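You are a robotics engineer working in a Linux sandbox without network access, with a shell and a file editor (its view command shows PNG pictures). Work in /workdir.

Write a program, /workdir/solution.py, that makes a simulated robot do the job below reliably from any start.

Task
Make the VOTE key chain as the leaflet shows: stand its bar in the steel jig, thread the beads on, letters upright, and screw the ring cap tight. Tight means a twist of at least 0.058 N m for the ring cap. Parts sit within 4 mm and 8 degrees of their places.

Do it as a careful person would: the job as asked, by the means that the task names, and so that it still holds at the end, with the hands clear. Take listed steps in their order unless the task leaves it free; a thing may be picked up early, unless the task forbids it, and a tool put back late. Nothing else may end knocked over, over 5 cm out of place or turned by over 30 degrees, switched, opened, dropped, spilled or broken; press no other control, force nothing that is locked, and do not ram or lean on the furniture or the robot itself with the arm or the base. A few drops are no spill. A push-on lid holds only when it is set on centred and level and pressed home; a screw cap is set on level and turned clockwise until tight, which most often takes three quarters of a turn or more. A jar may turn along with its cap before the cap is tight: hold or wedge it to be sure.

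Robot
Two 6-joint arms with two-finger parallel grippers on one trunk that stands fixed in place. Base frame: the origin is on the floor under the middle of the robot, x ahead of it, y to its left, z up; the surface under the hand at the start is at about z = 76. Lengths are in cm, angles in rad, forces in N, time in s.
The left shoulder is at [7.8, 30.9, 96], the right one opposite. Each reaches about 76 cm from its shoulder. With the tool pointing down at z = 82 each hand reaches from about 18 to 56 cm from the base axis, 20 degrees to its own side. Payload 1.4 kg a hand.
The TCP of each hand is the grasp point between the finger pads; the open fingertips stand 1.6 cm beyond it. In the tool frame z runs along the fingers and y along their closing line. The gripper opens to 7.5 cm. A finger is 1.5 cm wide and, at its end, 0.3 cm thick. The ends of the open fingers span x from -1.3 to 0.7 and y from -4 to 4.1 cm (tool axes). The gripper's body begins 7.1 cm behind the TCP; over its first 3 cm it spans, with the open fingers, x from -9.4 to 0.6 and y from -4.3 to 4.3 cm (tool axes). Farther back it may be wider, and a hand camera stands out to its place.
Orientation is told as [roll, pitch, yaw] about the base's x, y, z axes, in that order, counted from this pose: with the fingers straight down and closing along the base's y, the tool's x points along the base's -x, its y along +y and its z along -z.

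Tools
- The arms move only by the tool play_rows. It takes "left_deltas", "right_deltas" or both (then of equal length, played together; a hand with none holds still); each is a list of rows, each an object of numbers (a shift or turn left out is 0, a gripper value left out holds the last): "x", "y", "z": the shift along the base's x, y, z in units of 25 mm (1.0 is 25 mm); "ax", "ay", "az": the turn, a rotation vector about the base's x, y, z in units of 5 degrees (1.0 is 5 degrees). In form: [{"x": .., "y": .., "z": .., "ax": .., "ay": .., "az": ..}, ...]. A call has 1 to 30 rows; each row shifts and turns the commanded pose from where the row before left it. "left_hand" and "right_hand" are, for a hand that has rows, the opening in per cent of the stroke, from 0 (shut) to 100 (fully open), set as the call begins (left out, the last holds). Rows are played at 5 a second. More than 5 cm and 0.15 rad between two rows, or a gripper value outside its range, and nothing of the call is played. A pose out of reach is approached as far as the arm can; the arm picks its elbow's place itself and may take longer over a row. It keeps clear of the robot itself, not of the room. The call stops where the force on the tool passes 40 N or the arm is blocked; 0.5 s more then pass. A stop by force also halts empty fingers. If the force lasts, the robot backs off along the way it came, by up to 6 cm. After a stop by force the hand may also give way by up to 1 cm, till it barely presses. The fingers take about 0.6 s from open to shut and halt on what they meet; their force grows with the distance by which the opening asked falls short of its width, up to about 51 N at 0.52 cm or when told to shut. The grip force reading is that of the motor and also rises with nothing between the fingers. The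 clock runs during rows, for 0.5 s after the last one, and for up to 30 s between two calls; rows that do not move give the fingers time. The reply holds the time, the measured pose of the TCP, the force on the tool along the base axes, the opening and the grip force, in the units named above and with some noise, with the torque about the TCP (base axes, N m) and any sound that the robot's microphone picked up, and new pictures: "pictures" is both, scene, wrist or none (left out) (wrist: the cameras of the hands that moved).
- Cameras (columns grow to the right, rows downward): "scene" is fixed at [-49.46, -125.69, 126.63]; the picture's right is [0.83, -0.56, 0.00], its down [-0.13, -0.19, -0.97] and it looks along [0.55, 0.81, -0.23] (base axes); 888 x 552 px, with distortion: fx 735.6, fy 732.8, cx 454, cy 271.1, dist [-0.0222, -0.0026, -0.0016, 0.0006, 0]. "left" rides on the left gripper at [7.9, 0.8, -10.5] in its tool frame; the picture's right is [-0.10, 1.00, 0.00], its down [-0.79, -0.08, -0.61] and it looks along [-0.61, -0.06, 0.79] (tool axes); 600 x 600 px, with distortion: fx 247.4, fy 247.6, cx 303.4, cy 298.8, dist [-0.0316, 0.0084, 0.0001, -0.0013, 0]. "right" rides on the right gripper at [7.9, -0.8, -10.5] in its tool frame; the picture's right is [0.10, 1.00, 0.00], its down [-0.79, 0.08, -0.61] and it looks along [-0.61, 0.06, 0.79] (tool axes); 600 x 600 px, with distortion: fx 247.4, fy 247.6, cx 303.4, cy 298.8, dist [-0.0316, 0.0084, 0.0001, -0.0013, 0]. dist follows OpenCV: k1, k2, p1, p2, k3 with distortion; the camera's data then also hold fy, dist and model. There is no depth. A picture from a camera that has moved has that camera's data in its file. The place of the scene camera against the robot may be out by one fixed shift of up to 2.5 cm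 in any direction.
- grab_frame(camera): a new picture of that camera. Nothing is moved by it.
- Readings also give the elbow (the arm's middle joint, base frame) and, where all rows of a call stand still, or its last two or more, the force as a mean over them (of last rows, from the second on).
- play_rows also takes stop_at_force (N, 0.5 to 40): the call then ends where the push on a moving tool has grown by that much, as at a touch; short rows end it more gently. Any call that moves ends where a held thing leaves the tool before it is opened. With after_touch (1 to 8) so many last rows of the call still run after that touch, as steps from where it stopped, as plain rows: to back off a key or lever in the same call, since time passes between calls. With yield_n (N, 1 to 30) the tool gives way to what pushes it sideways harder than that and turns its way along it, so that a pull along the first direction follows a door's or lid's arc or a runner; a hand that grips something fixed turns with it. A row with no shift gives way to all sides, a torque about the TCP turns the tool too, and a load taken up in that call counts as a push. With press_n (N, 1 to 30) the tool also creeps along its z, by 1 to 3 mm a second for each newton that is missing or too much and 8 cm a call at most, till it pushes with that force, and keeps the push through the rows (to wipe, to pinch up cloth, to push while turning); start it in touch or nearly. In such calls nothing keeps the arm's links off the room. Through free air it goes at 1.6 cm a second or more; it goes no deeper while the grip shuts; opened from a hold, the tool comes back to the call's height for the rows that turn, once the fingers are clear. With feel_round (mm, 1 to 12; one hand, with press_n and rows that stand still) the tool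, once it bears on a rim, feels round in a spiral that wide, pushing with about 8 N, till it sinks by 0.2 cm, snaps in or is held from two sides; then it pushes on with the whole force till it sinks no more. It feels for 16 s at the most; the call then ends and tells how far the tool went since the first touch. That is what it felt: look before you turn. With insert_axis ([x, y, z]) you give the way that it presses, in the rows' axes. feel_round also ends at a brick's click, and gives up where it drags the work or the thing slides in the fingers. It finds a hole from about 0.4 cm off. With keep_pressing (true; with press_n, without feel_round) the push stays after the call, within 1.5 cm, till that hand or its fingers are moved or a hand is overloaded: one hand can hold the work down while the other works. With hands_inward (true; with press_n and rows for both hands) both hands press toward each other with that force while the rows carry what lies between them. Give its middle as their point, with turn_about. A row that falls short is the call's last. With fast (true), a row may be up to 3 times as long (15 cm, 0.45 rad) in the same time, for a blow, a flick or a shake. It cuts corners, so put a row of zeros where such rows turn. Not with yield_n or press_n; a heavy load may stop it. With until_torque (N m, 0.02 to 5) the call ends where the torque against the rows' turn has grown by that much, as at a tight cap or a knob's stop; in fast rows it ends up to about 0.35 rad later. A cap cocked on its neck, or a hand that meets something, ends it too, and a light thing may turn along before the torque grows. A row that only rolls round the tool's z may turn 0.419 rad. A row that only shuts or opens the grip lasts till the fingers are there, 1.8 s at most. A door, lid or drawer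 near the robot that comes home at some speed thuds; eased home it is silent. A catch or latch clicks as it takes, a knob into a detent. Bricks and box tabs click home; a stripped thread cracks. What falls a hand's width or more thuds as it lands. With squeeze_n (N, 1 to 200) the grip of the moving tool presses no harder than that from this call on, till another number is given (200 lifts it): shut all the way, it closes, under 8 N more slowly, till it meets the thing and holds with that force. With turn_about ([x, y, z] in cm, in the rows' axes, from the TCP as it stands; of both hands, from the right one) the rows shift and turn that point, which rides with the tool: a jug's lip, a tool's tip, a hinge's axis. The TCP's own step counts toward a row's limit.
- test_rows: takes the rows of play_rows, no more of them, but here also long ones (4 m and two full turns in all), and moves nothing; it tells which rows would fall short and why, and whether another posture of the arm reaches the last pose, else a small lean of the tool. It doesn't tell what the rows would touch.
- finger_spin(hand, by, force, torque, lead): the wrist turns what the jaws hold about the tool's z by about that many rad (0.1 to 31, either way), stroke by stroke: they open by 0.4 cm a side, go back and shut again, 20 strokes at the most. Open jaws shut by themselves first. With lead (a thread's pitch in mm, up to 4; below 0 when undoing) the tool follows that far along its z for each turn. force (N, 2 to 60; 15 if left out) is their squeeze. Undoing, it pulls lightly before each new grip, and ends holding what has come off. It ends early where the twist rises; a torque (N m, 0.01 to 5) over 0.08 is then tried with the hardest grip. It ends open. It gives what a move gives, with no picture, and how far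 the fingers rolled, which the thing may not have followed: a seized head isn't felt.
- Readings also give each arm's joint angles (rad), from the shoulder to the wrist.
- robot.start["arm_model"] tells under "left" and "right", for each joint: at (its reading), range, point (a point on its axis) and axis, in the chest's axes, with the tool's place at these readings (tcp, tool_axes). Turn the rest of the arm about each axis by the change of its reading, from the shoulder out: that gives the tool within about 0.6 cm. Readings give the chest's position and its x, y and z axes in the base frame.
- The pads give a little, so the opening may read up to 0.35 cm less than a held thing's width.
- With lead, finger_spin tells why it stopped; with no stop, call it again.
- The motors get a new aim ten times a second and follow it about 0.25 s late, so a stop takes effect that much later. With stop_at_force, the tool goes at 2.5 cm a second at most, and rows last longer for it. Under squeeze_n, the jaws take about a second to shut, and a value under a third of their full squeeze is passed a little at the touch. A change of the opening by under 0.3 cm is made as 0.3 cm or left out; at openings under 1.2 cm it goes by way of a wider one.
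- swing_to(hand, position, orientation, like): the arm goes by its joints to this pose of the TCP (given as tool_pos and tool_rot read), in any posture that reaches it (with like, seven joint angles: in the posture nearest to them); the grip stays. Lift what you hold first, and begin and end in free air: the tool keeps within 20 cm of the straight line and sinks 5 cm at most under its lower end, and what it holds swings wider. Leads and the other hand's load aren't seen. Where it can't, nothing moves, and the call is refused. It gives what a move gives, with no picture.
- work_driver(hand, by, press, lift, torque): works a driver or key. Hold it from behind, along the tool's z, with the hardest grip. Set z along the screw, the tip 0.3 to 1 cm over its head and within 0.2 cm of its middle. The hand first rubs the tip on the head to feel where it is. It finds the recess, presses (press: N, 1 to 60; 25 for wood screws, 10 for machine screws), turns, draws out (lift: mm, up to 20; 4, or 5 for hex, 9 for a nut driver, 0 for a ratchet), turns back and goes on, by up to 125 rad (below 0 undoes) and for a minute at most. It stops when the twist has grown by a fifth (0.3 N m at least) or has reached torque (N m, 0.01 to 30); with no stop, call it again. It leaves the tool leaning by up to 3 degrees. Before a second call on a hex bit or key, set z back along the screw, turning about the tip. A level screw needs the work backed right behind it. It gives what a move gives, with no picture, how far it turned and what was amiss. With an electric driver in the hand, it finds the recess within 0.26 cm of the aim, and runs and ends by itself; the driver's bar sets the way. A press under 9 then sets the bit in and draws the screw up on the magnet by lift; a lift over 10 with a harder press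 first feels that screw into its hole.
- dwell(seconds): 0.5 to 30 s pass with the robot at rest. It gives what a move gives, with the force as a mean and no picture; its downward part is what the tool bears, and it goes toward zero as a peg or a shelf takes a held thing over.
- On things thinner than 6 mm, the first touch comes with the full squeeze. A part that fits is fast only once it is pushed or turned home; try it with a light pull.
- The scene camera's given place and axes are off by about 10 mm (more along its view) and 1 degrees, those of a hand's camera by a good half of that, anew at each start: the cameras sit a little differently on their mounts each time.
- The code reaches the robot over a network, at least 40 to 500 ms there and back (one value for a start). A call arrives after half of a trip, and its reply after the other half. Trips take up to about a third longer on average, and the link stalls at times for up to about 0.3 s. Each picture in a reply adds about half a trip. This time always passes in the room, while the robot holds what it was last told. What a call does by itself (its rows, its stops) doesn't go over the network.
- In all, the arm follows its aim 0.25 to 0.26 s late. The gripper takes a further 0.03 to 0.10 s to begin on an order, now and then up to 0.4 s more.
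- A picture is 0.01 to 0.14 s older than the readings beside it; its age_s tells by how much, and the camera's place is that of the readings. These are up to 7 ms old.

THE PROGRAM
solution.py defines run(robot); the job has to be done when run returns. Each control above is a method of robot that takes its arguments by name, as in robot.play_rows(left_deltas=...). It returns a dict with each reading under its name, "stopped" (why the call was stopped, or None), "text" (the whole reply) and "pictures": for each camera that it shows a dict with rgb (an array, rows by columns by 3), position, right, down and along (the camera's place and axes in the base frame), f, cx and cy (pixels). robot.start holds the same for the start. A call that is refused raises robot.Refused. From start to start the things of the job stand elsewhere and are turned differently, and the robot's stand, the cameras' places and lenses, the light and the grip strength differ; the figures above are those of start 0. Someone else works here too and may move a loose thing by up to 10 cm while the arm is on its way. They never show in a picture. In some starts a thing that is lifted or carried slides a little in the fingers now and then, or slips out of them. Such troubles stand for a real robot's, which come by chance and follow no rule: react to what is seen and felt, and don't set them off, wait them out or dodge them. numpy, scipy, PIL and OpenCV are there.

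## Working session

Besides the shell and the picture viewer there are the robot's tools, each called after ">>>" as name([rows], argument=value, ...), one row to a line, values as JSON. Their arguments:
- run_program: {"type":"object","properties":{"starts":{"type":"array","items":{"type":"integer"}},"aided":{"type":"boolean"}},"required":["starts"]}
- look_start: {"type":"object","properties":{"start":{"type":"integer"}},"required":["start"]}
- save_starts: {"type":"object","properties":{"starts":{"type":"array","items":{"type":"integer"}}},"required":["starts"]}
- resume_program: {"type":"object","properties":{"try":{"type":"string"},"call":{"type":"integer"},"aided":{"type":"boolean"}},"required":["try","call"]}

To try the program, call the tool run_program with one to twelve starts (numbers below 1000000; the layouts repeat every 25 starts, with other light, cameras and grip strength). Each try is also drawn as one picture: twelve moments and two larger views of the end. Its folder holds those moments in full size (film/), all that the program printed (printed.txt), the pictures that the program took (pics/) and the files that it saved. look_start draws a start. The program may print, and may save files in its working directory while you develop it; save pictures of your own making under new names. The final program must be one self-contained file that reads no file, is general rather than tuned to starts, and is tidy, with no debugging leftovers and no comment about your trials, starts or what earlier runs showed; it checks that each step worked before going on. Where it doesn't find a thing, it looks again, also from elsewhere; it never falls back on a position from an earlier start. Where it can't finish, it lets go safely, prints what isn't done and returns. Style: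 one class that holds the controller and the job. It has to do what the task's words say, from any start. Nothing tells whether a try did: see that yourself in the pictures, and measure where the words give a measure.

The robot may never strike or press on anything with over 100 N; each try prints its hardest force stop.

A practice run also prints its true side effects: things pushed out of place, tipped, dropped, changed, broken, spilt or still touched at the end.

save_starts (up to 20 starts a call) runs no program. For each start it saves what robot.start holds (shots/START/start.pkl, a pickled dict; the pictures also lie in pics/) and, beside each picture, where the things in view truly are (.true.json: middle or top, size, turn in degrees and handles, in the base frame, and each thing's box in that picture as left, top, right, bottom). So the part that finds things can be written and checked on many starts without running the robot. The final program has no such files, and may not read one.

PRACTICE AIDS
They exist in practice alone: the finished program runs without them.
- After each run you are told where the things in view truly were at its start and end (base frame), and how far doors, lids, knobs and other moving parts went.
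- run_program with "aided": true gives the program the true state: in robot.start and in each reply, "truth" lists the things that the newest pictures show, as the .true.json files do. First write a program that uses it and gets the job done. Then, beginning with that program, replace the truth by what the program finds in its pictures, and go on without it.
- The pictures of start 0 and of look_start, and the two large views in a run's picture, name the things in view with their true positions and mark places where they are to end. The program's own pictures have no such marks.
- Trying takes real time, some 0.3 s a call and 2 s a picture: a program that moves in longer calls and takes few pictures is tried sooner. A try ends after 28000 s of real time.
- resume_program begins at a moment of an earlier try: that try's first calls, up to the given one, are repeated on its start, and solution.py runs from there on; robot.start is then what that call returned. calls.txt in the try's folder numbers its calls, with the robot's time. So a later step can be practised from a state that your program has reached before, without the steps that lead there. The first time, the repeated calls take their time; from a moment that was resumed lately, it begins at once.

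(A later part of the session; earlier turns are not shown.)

```bash
cd /workdir; ls dev; wc -l dev/p*.py dev/main.py; ls runs | tail -20
```

```text
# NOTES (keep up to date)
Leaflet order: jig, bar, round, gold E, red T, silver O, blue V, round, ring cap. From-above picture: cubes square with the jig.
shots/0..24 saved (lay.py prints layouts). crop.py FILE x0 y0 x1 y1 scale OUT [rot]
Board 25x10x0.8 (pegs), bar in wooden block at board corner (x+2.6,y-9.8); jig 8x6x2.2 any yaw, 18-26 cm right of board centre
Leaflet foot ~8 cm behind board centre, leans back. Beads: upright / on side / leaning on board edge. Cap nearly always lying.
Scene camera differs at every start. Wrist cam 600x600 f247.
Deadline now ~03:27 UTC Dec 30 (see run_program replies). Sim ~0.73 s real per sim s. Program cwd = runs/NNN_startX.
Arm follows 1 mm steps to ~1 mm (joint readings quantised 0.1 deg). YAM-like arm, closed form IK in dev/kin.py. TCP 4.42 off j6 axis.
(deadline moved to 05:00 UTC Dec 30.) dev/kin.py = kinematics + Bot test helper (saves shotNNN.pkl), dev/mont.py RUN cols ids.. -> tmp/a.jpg
Reported wrist-cam poses are ~0.5-1 cm / 2-4 deg off. Truth 'box' is not usable for PnP. Wrist pics: gripper fills lower half (view rotated 180).
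Leaflet leans back; beads/cap can be close to it -> pitch tool forward (fingers' straight side faces camera, tool +x).
__pycache__
again.py
ba.py
build.sh
cal.py
capdry.py
ed.py
errfit.py
fake.py
fakeall.sh
feeds.py
fing.py
kin.py
lays.py
lg.sh
main.py
mklev.py
mont.py
off.py
offplan.py
old
olook.py
ov.py
p1.py
p2.py
p2b.py
p3.py
p4.py
p5.py
p6.py
p7.py
refeed.py
replay.py
s1.py
scores.py
seg.sh
side2.py
sidefit.py
sidetest.py
sideviews.py
slides.py
sol_dev.py
swings.py
synth.py
truecam.py
vw.py
wrap.py
yaws.py
yawtest.py
yawtest2.py
zoom.py
   303 dev/p1.py
   398 dev/p2.py
   193 dev/p2b.py
   204 dev/p3.py
   281 dev/p4.py
   176 dev/p5.py
   201 dev/p6.py
   287 dev/p7.py
  2043 dev/main.py
  4086 total
032_start7
032_start9
033_start13
033_start15
033_start17
033_start22
033_start23
033_start24
034_start25
034_start26
034_start27
034_start33
034_start44
034_start45
035_start28
035_start31
035_start35
035_start37
035_start41
035_start46
```

```bash
cd /workdir; cat dev/p1.py dev/p2.py
```

```text
"""Assembles the VOTE key chain: bar into the jig, six beads on, ring cap screwed tight.

Lengths are in cm and angles in rad. A pose is a 4 x 4 matrix in the base frame.
"""
import collections
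import functools
import itertools
from types import SimpleNamespace as Record

import cv2
import numpy as np
from scipy import ndimage, stats
from scipy.sparse import csgraph
from scipy.spatial import ConvexHull, distance
from scipy.spatial.transform import Rotation

HANDS = ("right", "left")
OTHER = {"right": "left", "left": "right"}
SIDE = {"right": -1.0, "left": 1.0}
UP = np.array([0.0, 0.0, 1.0])
DOWN = np.diag([-1.0, 1.0, -1.0])
rad = np.radians
norm = np.linalg.norm

# The arms: link lengths, the wrist's centre in the tool frame and the joints' ranges.
UPPER_ARM, FOREARM, FOREARM_BEND, WRIST_LINK, SHOULDER_OUT = 26.4, 25.225, 0.2402, 7.4, 2.0
WRIST = np.array([-4.42, 0.0, -16.63])
JOINT_LOW = np.array([-1.7, -1.5, 0.52, -1.48, -1.5, -2.05])
JOINT_HIGH = np.array([1.7, 2.0, 3.0, 1.48, 1.5, 2.05])
# Near full stretch the elbow's angle changes fast, so the room that it has left counts for less.
LOW_WEIGHT = np.array([1.0, 1.0, 0.35, 1.0, 1.0, 1.0])
# About how far each joint moves the hand for a radian.
LEVERS = np.array([55.0, 55.0, 45.0, 25.0, 20.0, 12.0])
# Boxes (middle, size) that cover the robot's own body: the plate and the arms' pedestals on it.
BODY = [((4.0, 0.0, 82.1), (25.0, 90.0, 5.2)), ((6.0, 30.0, 90.0), (11.5, 11.5, 14.0)), ((6.0, -30.0, 90.0), (11.5, 11.5, 14.0))]
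# How far an arm's errors may go: six joint offsets, and its camera's turn and shift.
ARM_ERROR = np.r_[rad([1.2, 0.7, 0.6, 2.0, 1.5, 2.5]), rad([0.5] * 3), [0.6] * 3]
ARM_NOISE = np.r_[rad([0.1] * 3), [0.06] * 3]
# A finger in the tool frame: z, its back edge's x, its front edge's x and its thickness there.
FINGER = np.array([[1.6, -0.45, 0.55, 0.3], [1.0, -0.85, 0.8, 0.4], [0.0, -1.6, 0.85, 0.55], [-1.3, -2.5, 0.95, 0.85],
                   [-4.8, -5.2, 1.25, 2.5], [-6.2, -9.4, 1.3, 2.5]])
# The gripper's stroke; its touch, and its squeeze across a ring, on a part and for screwing (N); a tight cap's twist (N m).
STROKE, TOUCH, LIGHT, SQUEEZE, FIRM, TWIST = 7.5, 5.0, 18.0, 35.0, 50.0, 0.08
# How high the hand arrives over a part and over the cap's ring, and a part over its mate.
HOVER, RING_HOVER, APPROACH = 4.5, 3.5, 2.0
BEADS = ["first round", "E", "T", "O", "V", "last round"]
ORDER = ["bar"] + BEADS + ["cap"]
TABLE = 76.0
BENCH, TILE = ((28.0, -42.0), (68.0, 42.0)), 5.2
# Where the right and the left hand look from at first: x, y, z, and yaw and pitch in degrees.
SCAN = [((36, -30, 97, 0, 20), (34, 30, 97, 0, 20)), ((43, -24, 95, 60, 10), (42, 22, 95, -65, 12)),
        ((41, -32, 94, -20, 3), (41, 4, 95, -20, 25)), ((41, -16, 94, 5, 8), (40, 16, 94, -10, 5)),
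        ((41, -2, 95, 20, 22), (41, 30, 94, 25, 3)), ((39, 8, 95, 70, 30), (33, 40, 95, -35, 40)),
        ((34, -20, 95, -25, 40), (38, 20, 96, 35, 35))]


# ---------------------------------------------------------------- geometry

def rot(vector):
    return cv2.Rodrigues(np.asarray(vector, float))[0]


def rotvec(R):
    return Rotation.from_matrix(R).as_rotvec()


def rx(angle):
    return rot([angle, 0.0, 0.0])


def ry(angle):
    return rot([0.0, angle, 0.0])


def rz(angle):
    return rot([0.0, 0.0, angle])


def pose(R=None, p=(0.0, 0.0, 0.0)):
    T = np.eye(4)
    if R is not None:
        T[:3, :3] = R
    T[:3, 3] = p
    return T


def inv(T):
    return pose(T[:3, :3].T, -T[:3, :3].T @ T[:3, 3])


def apply(T, points):
    return np.asarray(points, float) @ T[:3, :3].T + T[:3, 3]


def unit(v):
    return v / (norm(v, axis=-1, keepdims=True) + 1e-12)


def shifted(T, by):
    return pose(T[:3, :3], T[:3, 3] + by)


def nudged(T, step):
    """T turned about its own origin by step[:3] and shifted by step[3:]."""
    return pose(rot(step[:3]) @ T[:3, :3], T[:3, 3] + step[3:])


def between(A, B):
    """The step that nudges A onto B."""
    return np.r_[rotvec(B[:3, :3] @ A[:3, :3].T), B[:3, 3] - A[:3, 3]]


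def aim(yaw, pitch):
    """The tool's axes, leaning by pitch from straight down with its fingers toward yaw."""
    return rz(yaw) @ ry(-pitch) @ DOWN


def wrap(angle, period=2 * np.pi):
    return (angle + period / 2) % period - period / 2


def heading(v):
    return np.arctan2(v[1], v[0])


def dip(v):
    return np.arcsin(-unit(v)[2])


def angle_between(a, b):
    return np.arccos(np.clip(unit(a) @ unit(b), -1.0, 1.0))


def turn_onto(a, b):
    """The smallest rotation that takes direction a to direction b."""
    return rot(unit(np.cross(a, b)) * angle_between(a, b))


# ---------------------------------------------------------------- the arms

def shoulder(hand):
    return np.array([6.0, 30.0 * SIDE[hand], 96.0])


def joints_for(T, hand):
    """The joint angles that put the tool at T, or None beyond the arm's length."""
    wrist = apply(T, WRIST) - shoulder(hand)
    swing = heading(wrist)
    M = rz(-swing) @ T[:3, :3] @ DOWN
    slope = np.pi + np.arctan2(M[0, 2], M[2, 2])
    out = np.hypot(wrist[0], wrist[1]) - SHOULDER_OUT - WRIST_LINK * np.sin(slope)
    up = wrist[2] - WRIST_LINK * np.cos(slope)
    cosine = (out ** 2 + up ** 2 - UPPER_ARM ** 2 - FOREARM ** 2) / (2 * UPPER_ARM * FOREARM)
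    if abs(cosine) > 1:
        return None
    bend = np.arccos(cosine)
    lift = np.arctan2(out, up) - np.arctan2(FOREARM * np.sin(bend), UPPER_ARM + FOREARM * cosine)
    elbow = bend + FOREARM_BEND
    return np.array([swing, lift, elbow, slope - lift - elbow,
                     np.arcsin(np.clip(-M[1, 2], -1, 1)), -np.arctan2(M[1, 0], M[1, 1])])


def arm_chain(q, hand):
    """The shoulder, elbow, forearm's end and wrist centre, and the tool's pose, at these joint angles."""
    Z = rz(q[0])
    slopes = np.array([np.pi / 2, q[1], q[1] + q[2] - FOREARM_BEND, q[1] + q[2] + q[3]])
    lengths = np.array([SHOULDER_OUT, UPPER_ARM, FOREARM, WRIST_LINK])
    links = np.c_[lengths * np.sin(slopes), np.zeros(4), lengths * np.cos(slopes)]
    points = shoulder(hand) + np.cumsum(links, axis=0) @ Z.T
    R = Z @ ry(slopes[3] - np.pi) @ rx(q[4]) @ rz(-q[5]) @ DOWN
    return points, pose(R, points[3] - R @ WRIST)


def joint_error(q, hand, error):
    """What the joints truly stand beyond their readings: their offsets, and their sag under the arm's weight."""
    (root, elbow, forearm, wrist), T = arm_chain(q, hand)
    palm, slope = apply(T, [-4.4, 0.0, -11.0]), q[1] + q[2] + q[3]
    out, side = np.array([np.cos(q[0]), np.sin(q[0]), 0.0]), np.array([-np.sin(q[0]), np.cos(q[0]), 0.0])
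    shoulder_sag = 0.0033 * (elbow - root) + 0.0015 * (forearm - root) + 0.0022 * (wrist - root) + 0.0026 * (palm - root)
    pitch_sag = 0.028 * (palm - forearm) + 0.024 * (wrist - forearm)
    side_sag = 0.056 * (palm - wrist) @ side * np.cos(slope)
    return error[:6] + rad([0.0, shoulder_sag @ out, 0.0, pitch_sag @ out, side_sag, 0.0])


def reading_pose(reply, hand):
    return pose(Rotation.from_euler("xyz", reply[hand + "_tool_rot"]).as_matrix() @ DOWN, reply[hand + "_tool_pos"])


# ---------------------------------------------------------------- cameras

def camera_pose(picture):
    u, _, v = np.linalg.svd(np.array([picture["right"], picture["down"], picture["along"]], float).T)
    return pose(u @ v, picture["position"])


def lens_of(picture):
    K = np.array([[picture["f"], 0, picture["cx"]], [0, picture.get("fy", picture["f"]), picture["cy"]], [0, 0, 1.0]])
    return K, np.array(picture.get("dist", np.zeros(5)), float)


def to_pixels(view, local):
    """Pixels of points given in the camera's frame; points behind it land far outside the picture."""
    K, (k1, k2, p1, p2, _) = view.lens
    depth = np.maximum(local[..., 2], 1e-3)
    x, y = np.clip(local[..., 0] / depth, -3, 3), np.clip(local[..., 1] / depth, -3, 3)
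    r2 = x * x + y * y
    radial = 1 + r2 * (k1 + k2 * r2)
    u = x * radial + 2 * p1 * x * y + p2 * (r2 + 2 * x * x)
    v = y * radial + 2 * p2 * x * y + p1 * (r2 + 2 * y * y)
    return np.stack([K[0, 0] * u + K[0, 2], K[1, 1] * v + K[1, 2]], axis=-1)


def project(view, points):
    return to_pixels(view, (np.asarray(points, float) - view.T[:3, 3]) @ view.T[:3, :3])


def rays(view, pixels):
    """Unit rays through pixels, in the camera's frame."""
    flat = cv2.undistortPoints(np.asarray(pixels, float).reshape(-1, 1, 2), *view.lens)[:, 0]
    return unit(np.c_[flat, np.ones(len(flat))])


def sample(image, pixels):
    """The image's values at any array of pixels, read between them; 0 outside."""
    flat = pixels.reshape(-1, 2).astype(np.float32)
    count = len(flat)
    flat = np.pad(flat, ((0, -count % 256), (0, 0))).reshape(-1, 256, 2)
    values = cv2.remap(image, flat, None, cv2.INTER_LINEAR)
    return values.reshape((-1,) + image.shape[2:])[:count].reshape(pixels.shape[:-1] + image.shape[2:])


def find_features(view):
    sift = cv2.SIFT_create(1300, contrastThreshold=0.015, enable_precise_upscale=True)
    grey = cv2.cvtColor(view.rgb, cv2.COLOR_RGB2GRAY)
    points, descriptors = sift.detectAndCompute(grey, cv2.erode(np.uint8(view.clear > 0.5), np.ones((19, 19))))
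    if len(points) < 8:
        return None
    return rays(view, [k.pt for k in points]), np.sqrt(descriptors / descriptors.sum(1, keepdims=True))


def match_features(a, b):
    """The rays of the features that two views share, or None where they share too few."""
    if a.features is None or b.features is None or norm(a.T[:3, 3] - b.T[:3, 3]) < 1.5:
        return None
    alike = a.features[1] @ b.features[1].T
    rows, best, back = np.arange(len(alike)), alike.argmax(1), alike.argmax(0)
    first = alike[rows, best]
    alike[rows, best] = 0
    good = (back[best] == rows) & (1 - first < 0.6 * (1 - alike.max(1)))
    return (a.features[0][good], b.features[0][best[good]]) if good.sum() >= 12 else None


def epipolar(Ta, Tb, rays_a, rays_b):
    """By how many pixels paired rays miss each other, and how nudging either camera changes that."""
    a, b, base = rays_a @ Ta[:3, :3].T, rays_b @ Tb[:3, :3].T, Tb[:3, 3] - Ta[:3, 3]
    normal, ta, bt = np.cross(a, b), np.cross(base, a), np.cross(b, base)
    scale = np.sqrt((ta ** 2).sum(1) + (bt ** 2).sum(1) + 1e-4)[:, None]
    miss = (normal @ base)[:, None] / scale
    by_shift = (normal - miss * (np.cross(a, ta) + np.cross(bt, b)) / scale) / scale
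    return 250 * miss[:, 0], 250 * np.hstack([np.cross(a, bt) / scale, -by_shift, np.cross(b, ta) / scale, by_shift])


def robust_normal(miss, slope, spread):
    """Normal equations that discount misses well over spread."""
    weight = 1 / (1 + (miss / spread) ** 2) ** 2 / (2 * spread) ** 2
    return slope.T @ (slope * weight[:, None]), slope.T @ (weight * miss)


def expected_camera(view, error):
    """Where an arm with these errors holds the camera of a view."""
    tool = arm_chain(view.q + joint_error(view.q, view.hand, error), view.hand)[1]
    return tool @ nudged(view.mount, error[6:])


def adjust(views, pairs, errors, spreads):
    """Bundle adjustment: refines the views' poses and both arms' errors, in place."""
    count, size = len(views), len(ARM_ERROR)
    start = {hand: 6 * count + size * k for k, hand in enumerate(HANDS)}
    slopes = []
    for view in views:
        expected = expected_camera(view, errors[view.hand])
        tried = [between(expected, expected_camera(view, errors[view.hand] + 1e-4 * e)) / 1e-4 for e in np.eye(size)]
        slopes.append(np.hstack([np.eye(6), -np.array(tried).T]))
    for spread in spreads:
        H, g = np.zeros((6 * count + 2 * size,) * 2), np.zeros(6 * count + 2 * size)
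        for i, j, rays_i, rays_j in pairs:
            block, pull = robust_normal(*epipolar(views[i].T, views[j].T, rays_i, rays_j), spread)
            at = np.r_[6 * i:6 * i + 6, 6 * j:6 * j + 6]
            H[np.ix_(at, at)] += block
            g[at] += pull
        for i, (view, J) in enumerate(zip(views, slopes)):
            at = np.r_[6 * i:6 * i + 6, start[view.hand]:start[view.hand] + size]
            H[np.ix_(at, at)] += J.T @ (J / ARM_NOISE[:, None] ** 2)
            g[at] += J.T @ (between(expected_camera(view, errors[view.hand]), view.T) / ARM_NOISE ** 2)
        for hand in HANDS:
            at = np.arange(start[hand], start[hand] + size)
            H[at, at] += ARM_ERROR ** -2
            g[at] += errors[hand] / ARM_ERROR ** 2
        step = -np.linalg.solve(H, g)
        for i, view in enumerate(views):
            view.T = nudged(view.T, step[6 * i:6 * i + 6])
        for hand in HANDS:
            errors[hand] = errors[hand] + step[start[hand]:start[hand] + size]

# ---------------------------------------------------------------- the parts
# A bead's frame lies in its middle with z up its hole, the bar's and the cap's under their feet with the ring in
# the xz plane, and the board's and the jig's in the middle of their tops with x along them.

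CUBE, BALL, BALL_HALF, BORE, SINK = 0.85, 0.9, 0.7, 0.26, 0.06
BOARD, JIG, SOCKET, SOCKET_DEPTH = (25.0, 10.0, 0.8), (8.0, 6.0, 2.2), 0.66, 1.4
LEAFLET, LEAFLET_LEAN, BLOCK, BLOCK_AT = (42.0, 30.4), rad(18), (3.3, 3.3, 1.2), (-9.8, -2.6, 0.0)
PEGS = [(x, y, 0.0) for x in (9.8, 3.4, -3.0) for y in (-2.6, 2.6)] + [(-9.8, 2.6, 0.0)]
FOOT, BAR_LENGTH, SHAFT = (1.2, 1.2, 2.4), 12.8, 0.2
BARREL, BARREL_LENGTH, DOME, RING, RING_HEIGHT, WIRE = 0.64, 1.1, 0.92, 1.35, 2.8, 0.13
# How far the cap sinks over the bar's tip by itself, how much farther when screwed, and how much a turn.
CAP_MOUTH, THREAD, PITCH = 0.52, 0.33, 0.085
# Tightening the cap turns the beads a little clockwise with it, so the cubes go on this far ahead of square.
AHEAD = rad(2.0)
# Boxes (middle, size) that cover each kind of part.
SOLIDS = {"cube": [((0, 0, 0), (1.7, 1.7, 1.7))], "jig": [((0, 0, -JIG[2] / 2), JIG)],
          "round": [((0, 0, 0), (1.6, 1.6, 0.8)), ((0, 0, 0), (1.1, 1.1, 1.4))],
          "bar": [((0, 0, FOOT[2] / 2), FOOT), ((0, 0, BAR_LENGTH / 2), (0.5, 0.5, BAR_LENGTH))],
          "cap": [((0, 0, 0.7), (1.3, 1.3, 1.4)), ((0, 0, RING_HEIGHT), (3.0, 0.25, 3.0))]}
# The letters' outlines, anticlockwise, and whether they are lighter (1) or darker (-1) than their beads.
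OVAL = np.array([(np.cos(a), np.sin(a)) for a in np.arange(12) * np.pi / 6])
LETTERS = {
    "T": (1, [[(-.15, -.6), (.15, -.6), (.15, .26), (.5, .26), (.5, .6), (-.5, .6), (-.5, .26), (-.15, .26)]]),
    "V": (1, [[(-.15, -.6), (.15, -.6), (.56, .6), (.26, .6), (0, -.23), (-.26, .6), (-.56, .6)]]),
    "E": (-1, [[(-.38, -.55), (.4, -.55), (.4, -.33), (-.13, -.33), (-.13, -.11), (.33, -.11), (.33, .11),
                (-.13, .11), (-.13, .33), (.4, .33), (.4, .55), (-.38, .55)]]),
    "O": (-1, [OVAL * 0.58, OVAL[::-1] * 0.35])}


def kind_of(name):
    return "cube" if name in LETTERS else name.split()[-1]


def half_height(bead):
    return CUBE if bead in LETTERS else BALL_HALF


def seat_height(name):
    """How high a part's frame lies over the bar's underside once it is put on."""
    if name not in BEADS:
        return {"bar": 0.0, "cap": BAR_LENGTH - CAP_MOUTH}[name]
< truncated lines 346-399 >
... gap):
    """The two sides of a round rod on the z axis."""
    side = radius * unit(np.cross(UP, eye))
    return [edge(s * side + low * UP, s * side + high * UP, gap) for s in (-1, 1)]


@functools.cache
def cube_faces(letter):
    """Each face's normal and the edges of what is on it."""
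    light, loops = LETTERS[letter]
    faces = [(s * UP, circle(s * (CUBE - SINK) * UP, s * UP, BORE, 10, -1.5, 0.0)) for s in (-1, 1)]
    for k in range(4):
        R = rz(k * np.pi / 2)
        strokes = [outline(np.c_[np.full(len(loop), CUBE), loop] @ R.T, 0.2, light, 0.0) for loop in loops]
        faces.append((R[:, 0], np.vstack(strokes)))
    return faces


def blank_model(eye):
    return np.vstack(box_edges(eye, (0, 0, 0), [2 * CUBE] * 3, 0.28, rounding=0.13))


def cube_model(letter, eye):
    faces = [rows for normal, rows in cube_faces(letter) if normal @ unit(eye - CUBE * normal) > 0.2]
    return np.vstack(faces + [blank_model(eye)])


def lump_model(eye):
    return circle(np.zeros(3), eye, 0.93, 20)


def round_model(eye):
    rim = circle(np.zeros(3), eye, BALL, 32)
    rows = [rim[np.abs(rim[:, 2]) < BALL_HALF]]
    for s in (-1, 1):
        flat = circle(s * BALL_HALF * UP, s * UP, np.sqrt(BALL ** 2 - BALL_HALF ** 2), 16)
        rows.append(flat[(flat[:, :2] @ eye[:2] + flat[:, 2] * eye[2]) * np.sign(s * eye[2]) < 0])
        if s * unit(eye)[2] > 0.25:
            rows.append(circle(s * (BALL_HALF - SINK) * UP, s * UP, BORE, 12, -2.0, 0.0))
    return np.vstack(rows)


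def cap_model(eye):
    wire = circle(RING_HEIGHT * UP, (0, 1, 0), RING, 28)
    wire = wire[wire[:, 2] > RING_HEIGHT - RING + 0.1]
    rows = rod_edges(eye, 0.05, BARREL_LENGTH, BARREL, 0.25)
    for s in (-1, 1):
        side = wire.copy()
        side[:, :3] += s * WIRE * unit(np.cross(wire[:, 3:6], eye - wire[:, :3]))
        side[:, 7] = 0.7
        rows.append(side)
    rim, dome = circle(np.zeros(3), UP, BARREL - 0.02, 16), circle(DOME * UP, eye - DOME * UP, BARREL, 16)
    rows += [rim if eye[2] < 0 else rim[rim[:, :2] @ eye[:2] > 0], dome[dome[:, 2] > DOME + 0.05]]
    if unit(eye)[2] < -0.25:
        rows.append(circle(0.05 * UP, -UP, 0.22, 8, -1.0, 0.0))
    return np.vstack(rows)


def bar_model(hidden, eye, covered=FOOT[2]):
    """The bar with its foot hidden up to that height, and its shaft up to covered."""
    rows = rod_edges(eye, covered + 0.2, BAR_LENGTH - 0.15, SHAFT, 0.4)
    tip = circle((BAR_LENGTH - SHAFT) * UP, eye - BAR_LENGTH * UP, SHAFT, 12, 0.0, 2.0)
    rows.append(tip[tip[:, 2] > BAR_LENGTH - SHAFT])
    if hidden < FOOT[2]:
        size = (FOOT[0], FOOT[1], FOOT[2] - hidden)
        rows += box_edges(eye, (0, 0, (hidden + FOOT[2]) / 2), size, 0.2, (-0.9, 0.1), (0.0, 0.1), 0.04)
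    return np.vstack(rows)


def stack_model(beads, covered, eye):
    """The bar's upper end and, counting for less, the beads near it: pairs of model and pose on the bar."""
    rows = [bar_model(FOOT[2], eye, covered)]
    for model, T in beads:
        part = model(apply(inv(T), eye))
        rows.append(np.c_[apply(T, part[:, :3]), part[:, 3:6] @ T[:3, :3].T, 0.3 * part[:, 6:]])
    return np.vstack(rows)


def jig_model(eye, empty=True):
    rows = box_edges(eye, (0, 0, -JIG[2] / 2), JIG, 0.5, brim=(0.0, 1.0), rounding=0.12)
    rows = [part for part in rows if part[:, 2].max() > -0.2]
    square = SOCKET * np.array([(1, 1, 0), (-1, 1, 0), (-1, -1, 0), (1, -1, 0)])
    return np.vstack(rows + [outline(square, 0.25, -1.5, 0.5)] * empty)


def board_model(eye):
    return np.vstack(box_edges(eye, (0, 0, -BOARD[2] / 2), BOARD, 0.6, (-0.5, 0.5), (1.0, 0.0), 0.1))


def block_model(eye):
    return np.vstack(box_edges(eye, BLOCK_AT + BLOCK[2] / 2 * UP, BLOCK, 0.4, brim=(0.0, 1.0), rounding=0.12))


def leaflet_model(eye):
    """The sheet and its dark picture, in a frame on its foot with x toward its back."""
    half, height = LEAFLET[0] / 2, LEAFLET[1]
    sheet = [(0, half, 0.4), (0, -half, 0.4), (0, -half, height), (0, half, height)]
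    picture = [(0, -5.45, 1.7), (0, -14.55, 1.7), (0, -14.55, 8.4), (0, -5.45, 8.4)]
    return np.vstack([outline(sheet, 1.5, 0.0, 0.3), outline(picture, 0.6, -1.0, 0.0)])


def model_of(name):
    if name in LETTERS:
        return functools.partial(cube_model, name)
    return {"round": round_model, "cap": cap_model, "jig": jig_model, "bar": functools.partial(bar_model, 0.0)}[kind_of(name)]


# ---------------------------------------------------------------- fitting models to pictures

LOOSE, SLIDING = (0.5, 0.5, 0.5, 0.8, 0.8, 0.8), (0.0, 0.0, 0.3, 0.8, 0.8, 0.0)


def sight_axes(view, place):
    """The directions to the right, downward and away, as a view shows a place."""
    away = unit(place - view.T[:3, 3])
    right = unit(np.cross(view.T[:3, 1], away))
    return np.array([right, np.cross(away, right), away])


def extent(model, view, T):
    """The middle and the radius of a model, in its own frame."""
    points = model(apply(inv(T), view.T[:3, 3]))[:, :3]
    middle = (points.min(0) + points.max(0)) / 2
    return middle, norm(points - middle, axis=1).max()


def close_up(view, centre, reach, blur):
    """A view's surroundings of centre, squarely seen, as a field of edge directions blurred by blur."""
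    eye = view.T[:3, 3]
    far = norm(centre - eye)
    pixel = far / view.lens[0][0, 0]
    step = max(blur / 1.5, pixel / 1.6)
    x, y, z = sight_axes(view, centre)
    grid = np.arange(-int(reach / step), int(reach / step) + 1) * step
    pixels = project(view, centre + grid[None, :, None] * x + grid[:, None, None] * y).astype(np.float32)
    source = view.rgb if step < 1.2 * pixel else cv2.GaussianBlur(view.rgb, (0, 0), 0.5 * step / pixel)
    image = cv2.remap(source, pixels, None, cv2.INTER_CUBIC).astype(np.float32)
    clear = cv2.remap(view.clear, pixels, None, cv2.INTER_NEAREST)
    clear = cv2.erode(clear, np.ones((3, 3), np.uint8))
    if clear.mean() < 0.15:
        return None
    soft = max(0.45 * blur, 0.45 * pixel)
    image /= image[clear > 0].mean() + 10
    spread = np.hypot(soft, pixel) / step
    image = cv2.GaussianBlur(image, (0, 0), soft / step) - cv2.GaussianBlur(image, (0, 0), 2.3 * spread)
    gx, gy = (cv2.Sobel(image, cv2.CV_32F, *order, scale=0.31 * spread) for order in ((1, 0), (0, 1)))
    xx, yy, xy = (cv2.transform(a * b, np.full((1, 3), 1 / 3)) for a, b in ((gx, gx), (gy, gy), (gx, gy)))
    strength = np.sqrt(xx + yy) + 1e-6
    lx, ly = (cv2.transform(g, np.array([[0.3, 0.5, 0.2]])) for g in (gx, gy))
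    plain, signed = clear / (strength * (strength + 0.12)), clear / (np.hypot(lx, ly) + 0.2)
    field = cv2.merge([(xx - yy) * plain, 2 * xy * plain, lx * signed, ly * signed])
    if blur > pixel:
        field = cv2.GaussianBlur(field, (0, 0), 0.6 * blur / step)
    return Record(field=field, clear=clear, eye=eye, axes=np.array([x, y, z]), focal=far / step,
                  middle=(len(grid) - 1) / 2, weight=1 / (far + 5))


def agreement(model, patches, T, Rs, ps):
    """How well the model agrees with the close-ups, from about -1 to 1, at each of many poses near T."""
    total, mass = np.zeros(len(ps)), 1e-9
    for patch in patches:
        rows = model(apply(inv(T), patch.eye))
        local = (apply(T, rows[:, :3]) - patch.eye) @ patch.axes.T
        way = rows[:, 3:6] @ (patch.axes @ T[:3, :3]).T
        flat = way[:, :2] - way[:, 2:] * local[:, :2] / local[:, 2:]
        length = norm(flat, axis=1) + 1e-9
        nx, ny = flat[:, 1] / length, -flat[:, 0] / length
        mix = np.c_[rows[:, 7] * (nx * nx - ny * ny), rows[:, 7] * 2 * nx * ny, rows[:, 6] * nx, rows[:, 6] * ny]
        spots = np.float32(rows[:, :3]) @ np.float32(patch.axes @ Rs).transpose(0, 2, 1)
        spots += np.float32((ps - patch.eye) @ patch.axes.T)[:, None]
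        pixels = spots[..., :2] * (np.float32(patch.focal) / spots[..., 2:]) + np.float32(patch.middle)
        values = cv2.remap(patch.field, pixels, None, cv2.INTER_LINEAR)
        total += patch.weight * (values.reshape(len(ps), -1) @ np.float32(mix * length[:, None]).ravel())
        seen = sample(patch.clear, local[:, :2] * patch.focal / local[:, 2:] + patch.middle)
        mass += patch.weight * (length * (np.abs(rows[:, 6]) + rows[:, 7])) @ (0.15 + 0.85 * seen)
    return total / mass


def close_ups(views, centre, reach, blur):
    return [patch for view in views if (patch := close_up(view, centre, reach, blur))]


def fit(model, views, T, sway=LOOSE, blurs=(0.2, 0.1, 0.05), trust=0.012):
    """The model's pose near T and its agreement there; sway tells how far it may well be turned and shifted from T."""
    pivot, size = extent(model, views[0], T)
    random, mean, weights = np.random.default_rng(0), np.zeros(6), np.log(16.5 / np.arange(1, 17))
    weights /= weights.sum()

    def poses(tries):
        steps = np.atleast_2d(tries) * sway
        Rs = Rotation.from_rotvec(steps[:, :3]).as_matrix() @ T[:3, :3]
        return Rs, apply(T, pivot) + steps[:, 3:] - Rs @ pivot

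    found, patches = T, []
    for blur in blurs:
        patches = close_ups(views, apply(found, pivot), 1.15 * size + 4 * blur + 0.3, blur)
        cover = np.diag(np.minimum(1.0, np.repeat([0.9 * blur / size, 0.8 * blur], 3) / (np.array(sway) + 1e-9)) ** 2)
        for _ in range(9 if blur == blurs[-1] else 6):
            steps = random.standard_normal((32, 6)) @ np.linalg.cholesky(cover + 1e-10 * np.eye(6)).T
            steps = np.vstack([steps, -steps])
            doubt = trust * np.log1p(((mean + steps) ** 2).sum(1) / 3)
            best = steps[np.argsort(doubt - agreement(model, patches, found, *poses(mean + steps)))[:len(weights)]]
            mean, cover = mean + weights @ best, 0.35 * cover + 0.65 * (best.T * weights) @ best
            found = pose(*(part[0] for part in poses(mean)))
    return found, agreement(model, patches, found, *poses(mean))[0]


def track(model, view, T, shifts, trust=0.0):
    """The best shift of a model from T, within two given shifts either way, and its agreement there."""
    middle, size = extent(model, view, T)
    coarse, fine = (close_ups([view], apply(T, middle), 1.15 * size + 1.4, blur) for blur in (0.1, 0.05))
    best = np.zeros(2)
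    for patches, line, weight in ((coarse + fine, np.linspace(-1, 1, 25), trust), (fine, np.linspace(-0.12, 0.12, 13), 0.0)):
        tries = best + np.array(list(itertools.product(line, line)))
        scores = agreement(model, patches, T, np.broadcast_to(T[:3, :3], (len(tries), 3, 3)), T[:3, 3] + tries @ shifts)
        k = np.argmax(scores - 0.1 * (tries ** 2).sum(1) - weight * np.log1p((norm(tries @ shifts, axis=1) / 0.15) ** 2))
        best = tries[k]
    return best @ shifts, scores[k]


def misplacement(view, mark, across, upward, least=0.19):
    """The shift that makes a view show a mark just where it is thought to be, or None if it doesn't show it."""
    right, down, _ = sight_axes(view, apply(mark.T, mark.point))
    shift, score = track(mark.model, view, mark.T, np.array([across * right, upward * down]))
    return -shift if score > least + 0.17 * norm(shift) else None


def aligned(model, views, T):
    """The views, each shifted by the little that makes it show a model just at T."""
    shifts = [track(model, view, T, 0.4 * sight_axes(view, T[:3, 3])[:2])[0] for view in views]
    return [Record(**dict(vars(view), T=shifted(view.T, -shift))) for view, shift in zip(views, shifts)]


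def turn_seen(model, views, T):
    """By how much a bead is turned from T about the vertical, by views that may each be placed a little off."""
    turns = rad(np.arange(-16, 17))
    scores = -0.001 * np.abs(turns)
    for patch in close_ups(aligned(model, views, T), T[:3, 3], 2.4, 0.05):
        places = T[:3, 3] + grid_of(0.1, 0.025)[:, :2] @ patch.axes[:2]
        for k, turn in enumerate(turns):
            R = rz(turn) @ T[:3, :3]
            scores[k] += agreement(model, [patch], pose(R, T[:3, 3]), np.tile(R, (len(places), 1, 1)), places).max()
    return turns[scores.argmax()]


def masked(view, points):
    """The view without what lies within the outline of these points."""
    clear = cv2.fillConvexPoly(view.clear.copy(), cv2.convexHull(np.int32(np.round(project(view, points)))), 0)
    return Record(**dict(vars(view), clear=clear))


def best_of(model, views, centre, turns, shifts, blur, keep, pivot=(0, 0, 0), reach=3.0):
    """The few best poses that have one of these rotations and the pivot at one of these shifts from centre."""
    patches, found = close_ups(views, centre, reach, blur), []
    for R in turns:
        T = pose(R, centre - R @ pivot)
        scores = agreement(model, patches, T, np.broadcast_to(R, (len(shifts), 3, 3)), T[:3, 3] + shifts)
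        found.append((scores.max(), shifted(T, shifts[scores.argmax()])))
    return [T for _, T in sorted(found, key=lambda pair: -pair[0])[:keep]]


def grid_of(reach, step, heights=(0.0,)):
    line = np.arange(-reach, reach + 1e-6, step)
    return np.array(list(itertools.product(line, line, heights)))


def views_of(views, centre, count, reach=1.0):
    """The nearest views that show centre unhidden, from sides as different as there are."""
    ring = centre + reach * np.vstack([np.zeros(3), np.eye(3)[:2], -np.eye(3)[:2]])
    options = [view for view in views if sample(view.clear, project(view, ring)).mean() > 0.7]
    chosen = []
    while options and len(chosen) < count:
        def cost(view):
            sight = view.T[:3, 3] - centre
            apart = min([angle_between(sight, other.T[:3, 3] - centre) for other in chosen] + [0.5])
            return np.log(norm(sight)) - apart + 2 * max(0.0, 0.45 - unit(sight)[2])
        chosen.append(options.pop(int(np.argmin([cost(view) for view in options]))))
    return chosen


def plan_view(views, low, high, height, step, share=0.5):
    """The plane at this height from above (rows along x), white balanced, and the place of each of its pixels."""
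    xs, ys = np.arange(low[0], high[0], step), np.arange(low[1], high[1], step)
    places = np.stack(np.broadcast_arrays(xs[:, None], ys[None, :], height), axis=-1)
    layers, merits = [], []
    for view in views:
        pixels = project(view, places).astype(np.float32)
        sight = view.T[:3, 3] - places
        far = norm(sight, axis=-1)
        merit = cv2.remap(view.clear, pixels, None, cv2.INTER_NEAREST) * (sight[..., 2] / far) ** 3 / far ** 2
        layers.append(cv2.remap(view.rgb, pixels, None, cv2.INTER_LINEAR) / white_of(view))
        merits.append(np.float32(merit))
    merits = np.array(merits)
    merits = np.where(merits >= share * merits.max(0), merits, 0) + 1e-12
    return sum(layer * merit[..., None] for layer, merit in zip(layers, merits)) / merits.sum(0)[..., None], places


def white_of(view):
    """The colour that the bench and the leaflet have in a view."""
    colours = view.rgb[::6, ::6][view.clear[::6, ::6] > 0].astype(np.float32)
    light = colours.min(1)
    return np.median(colours[light >= np.percentile(light, 70)], axis=0)
```

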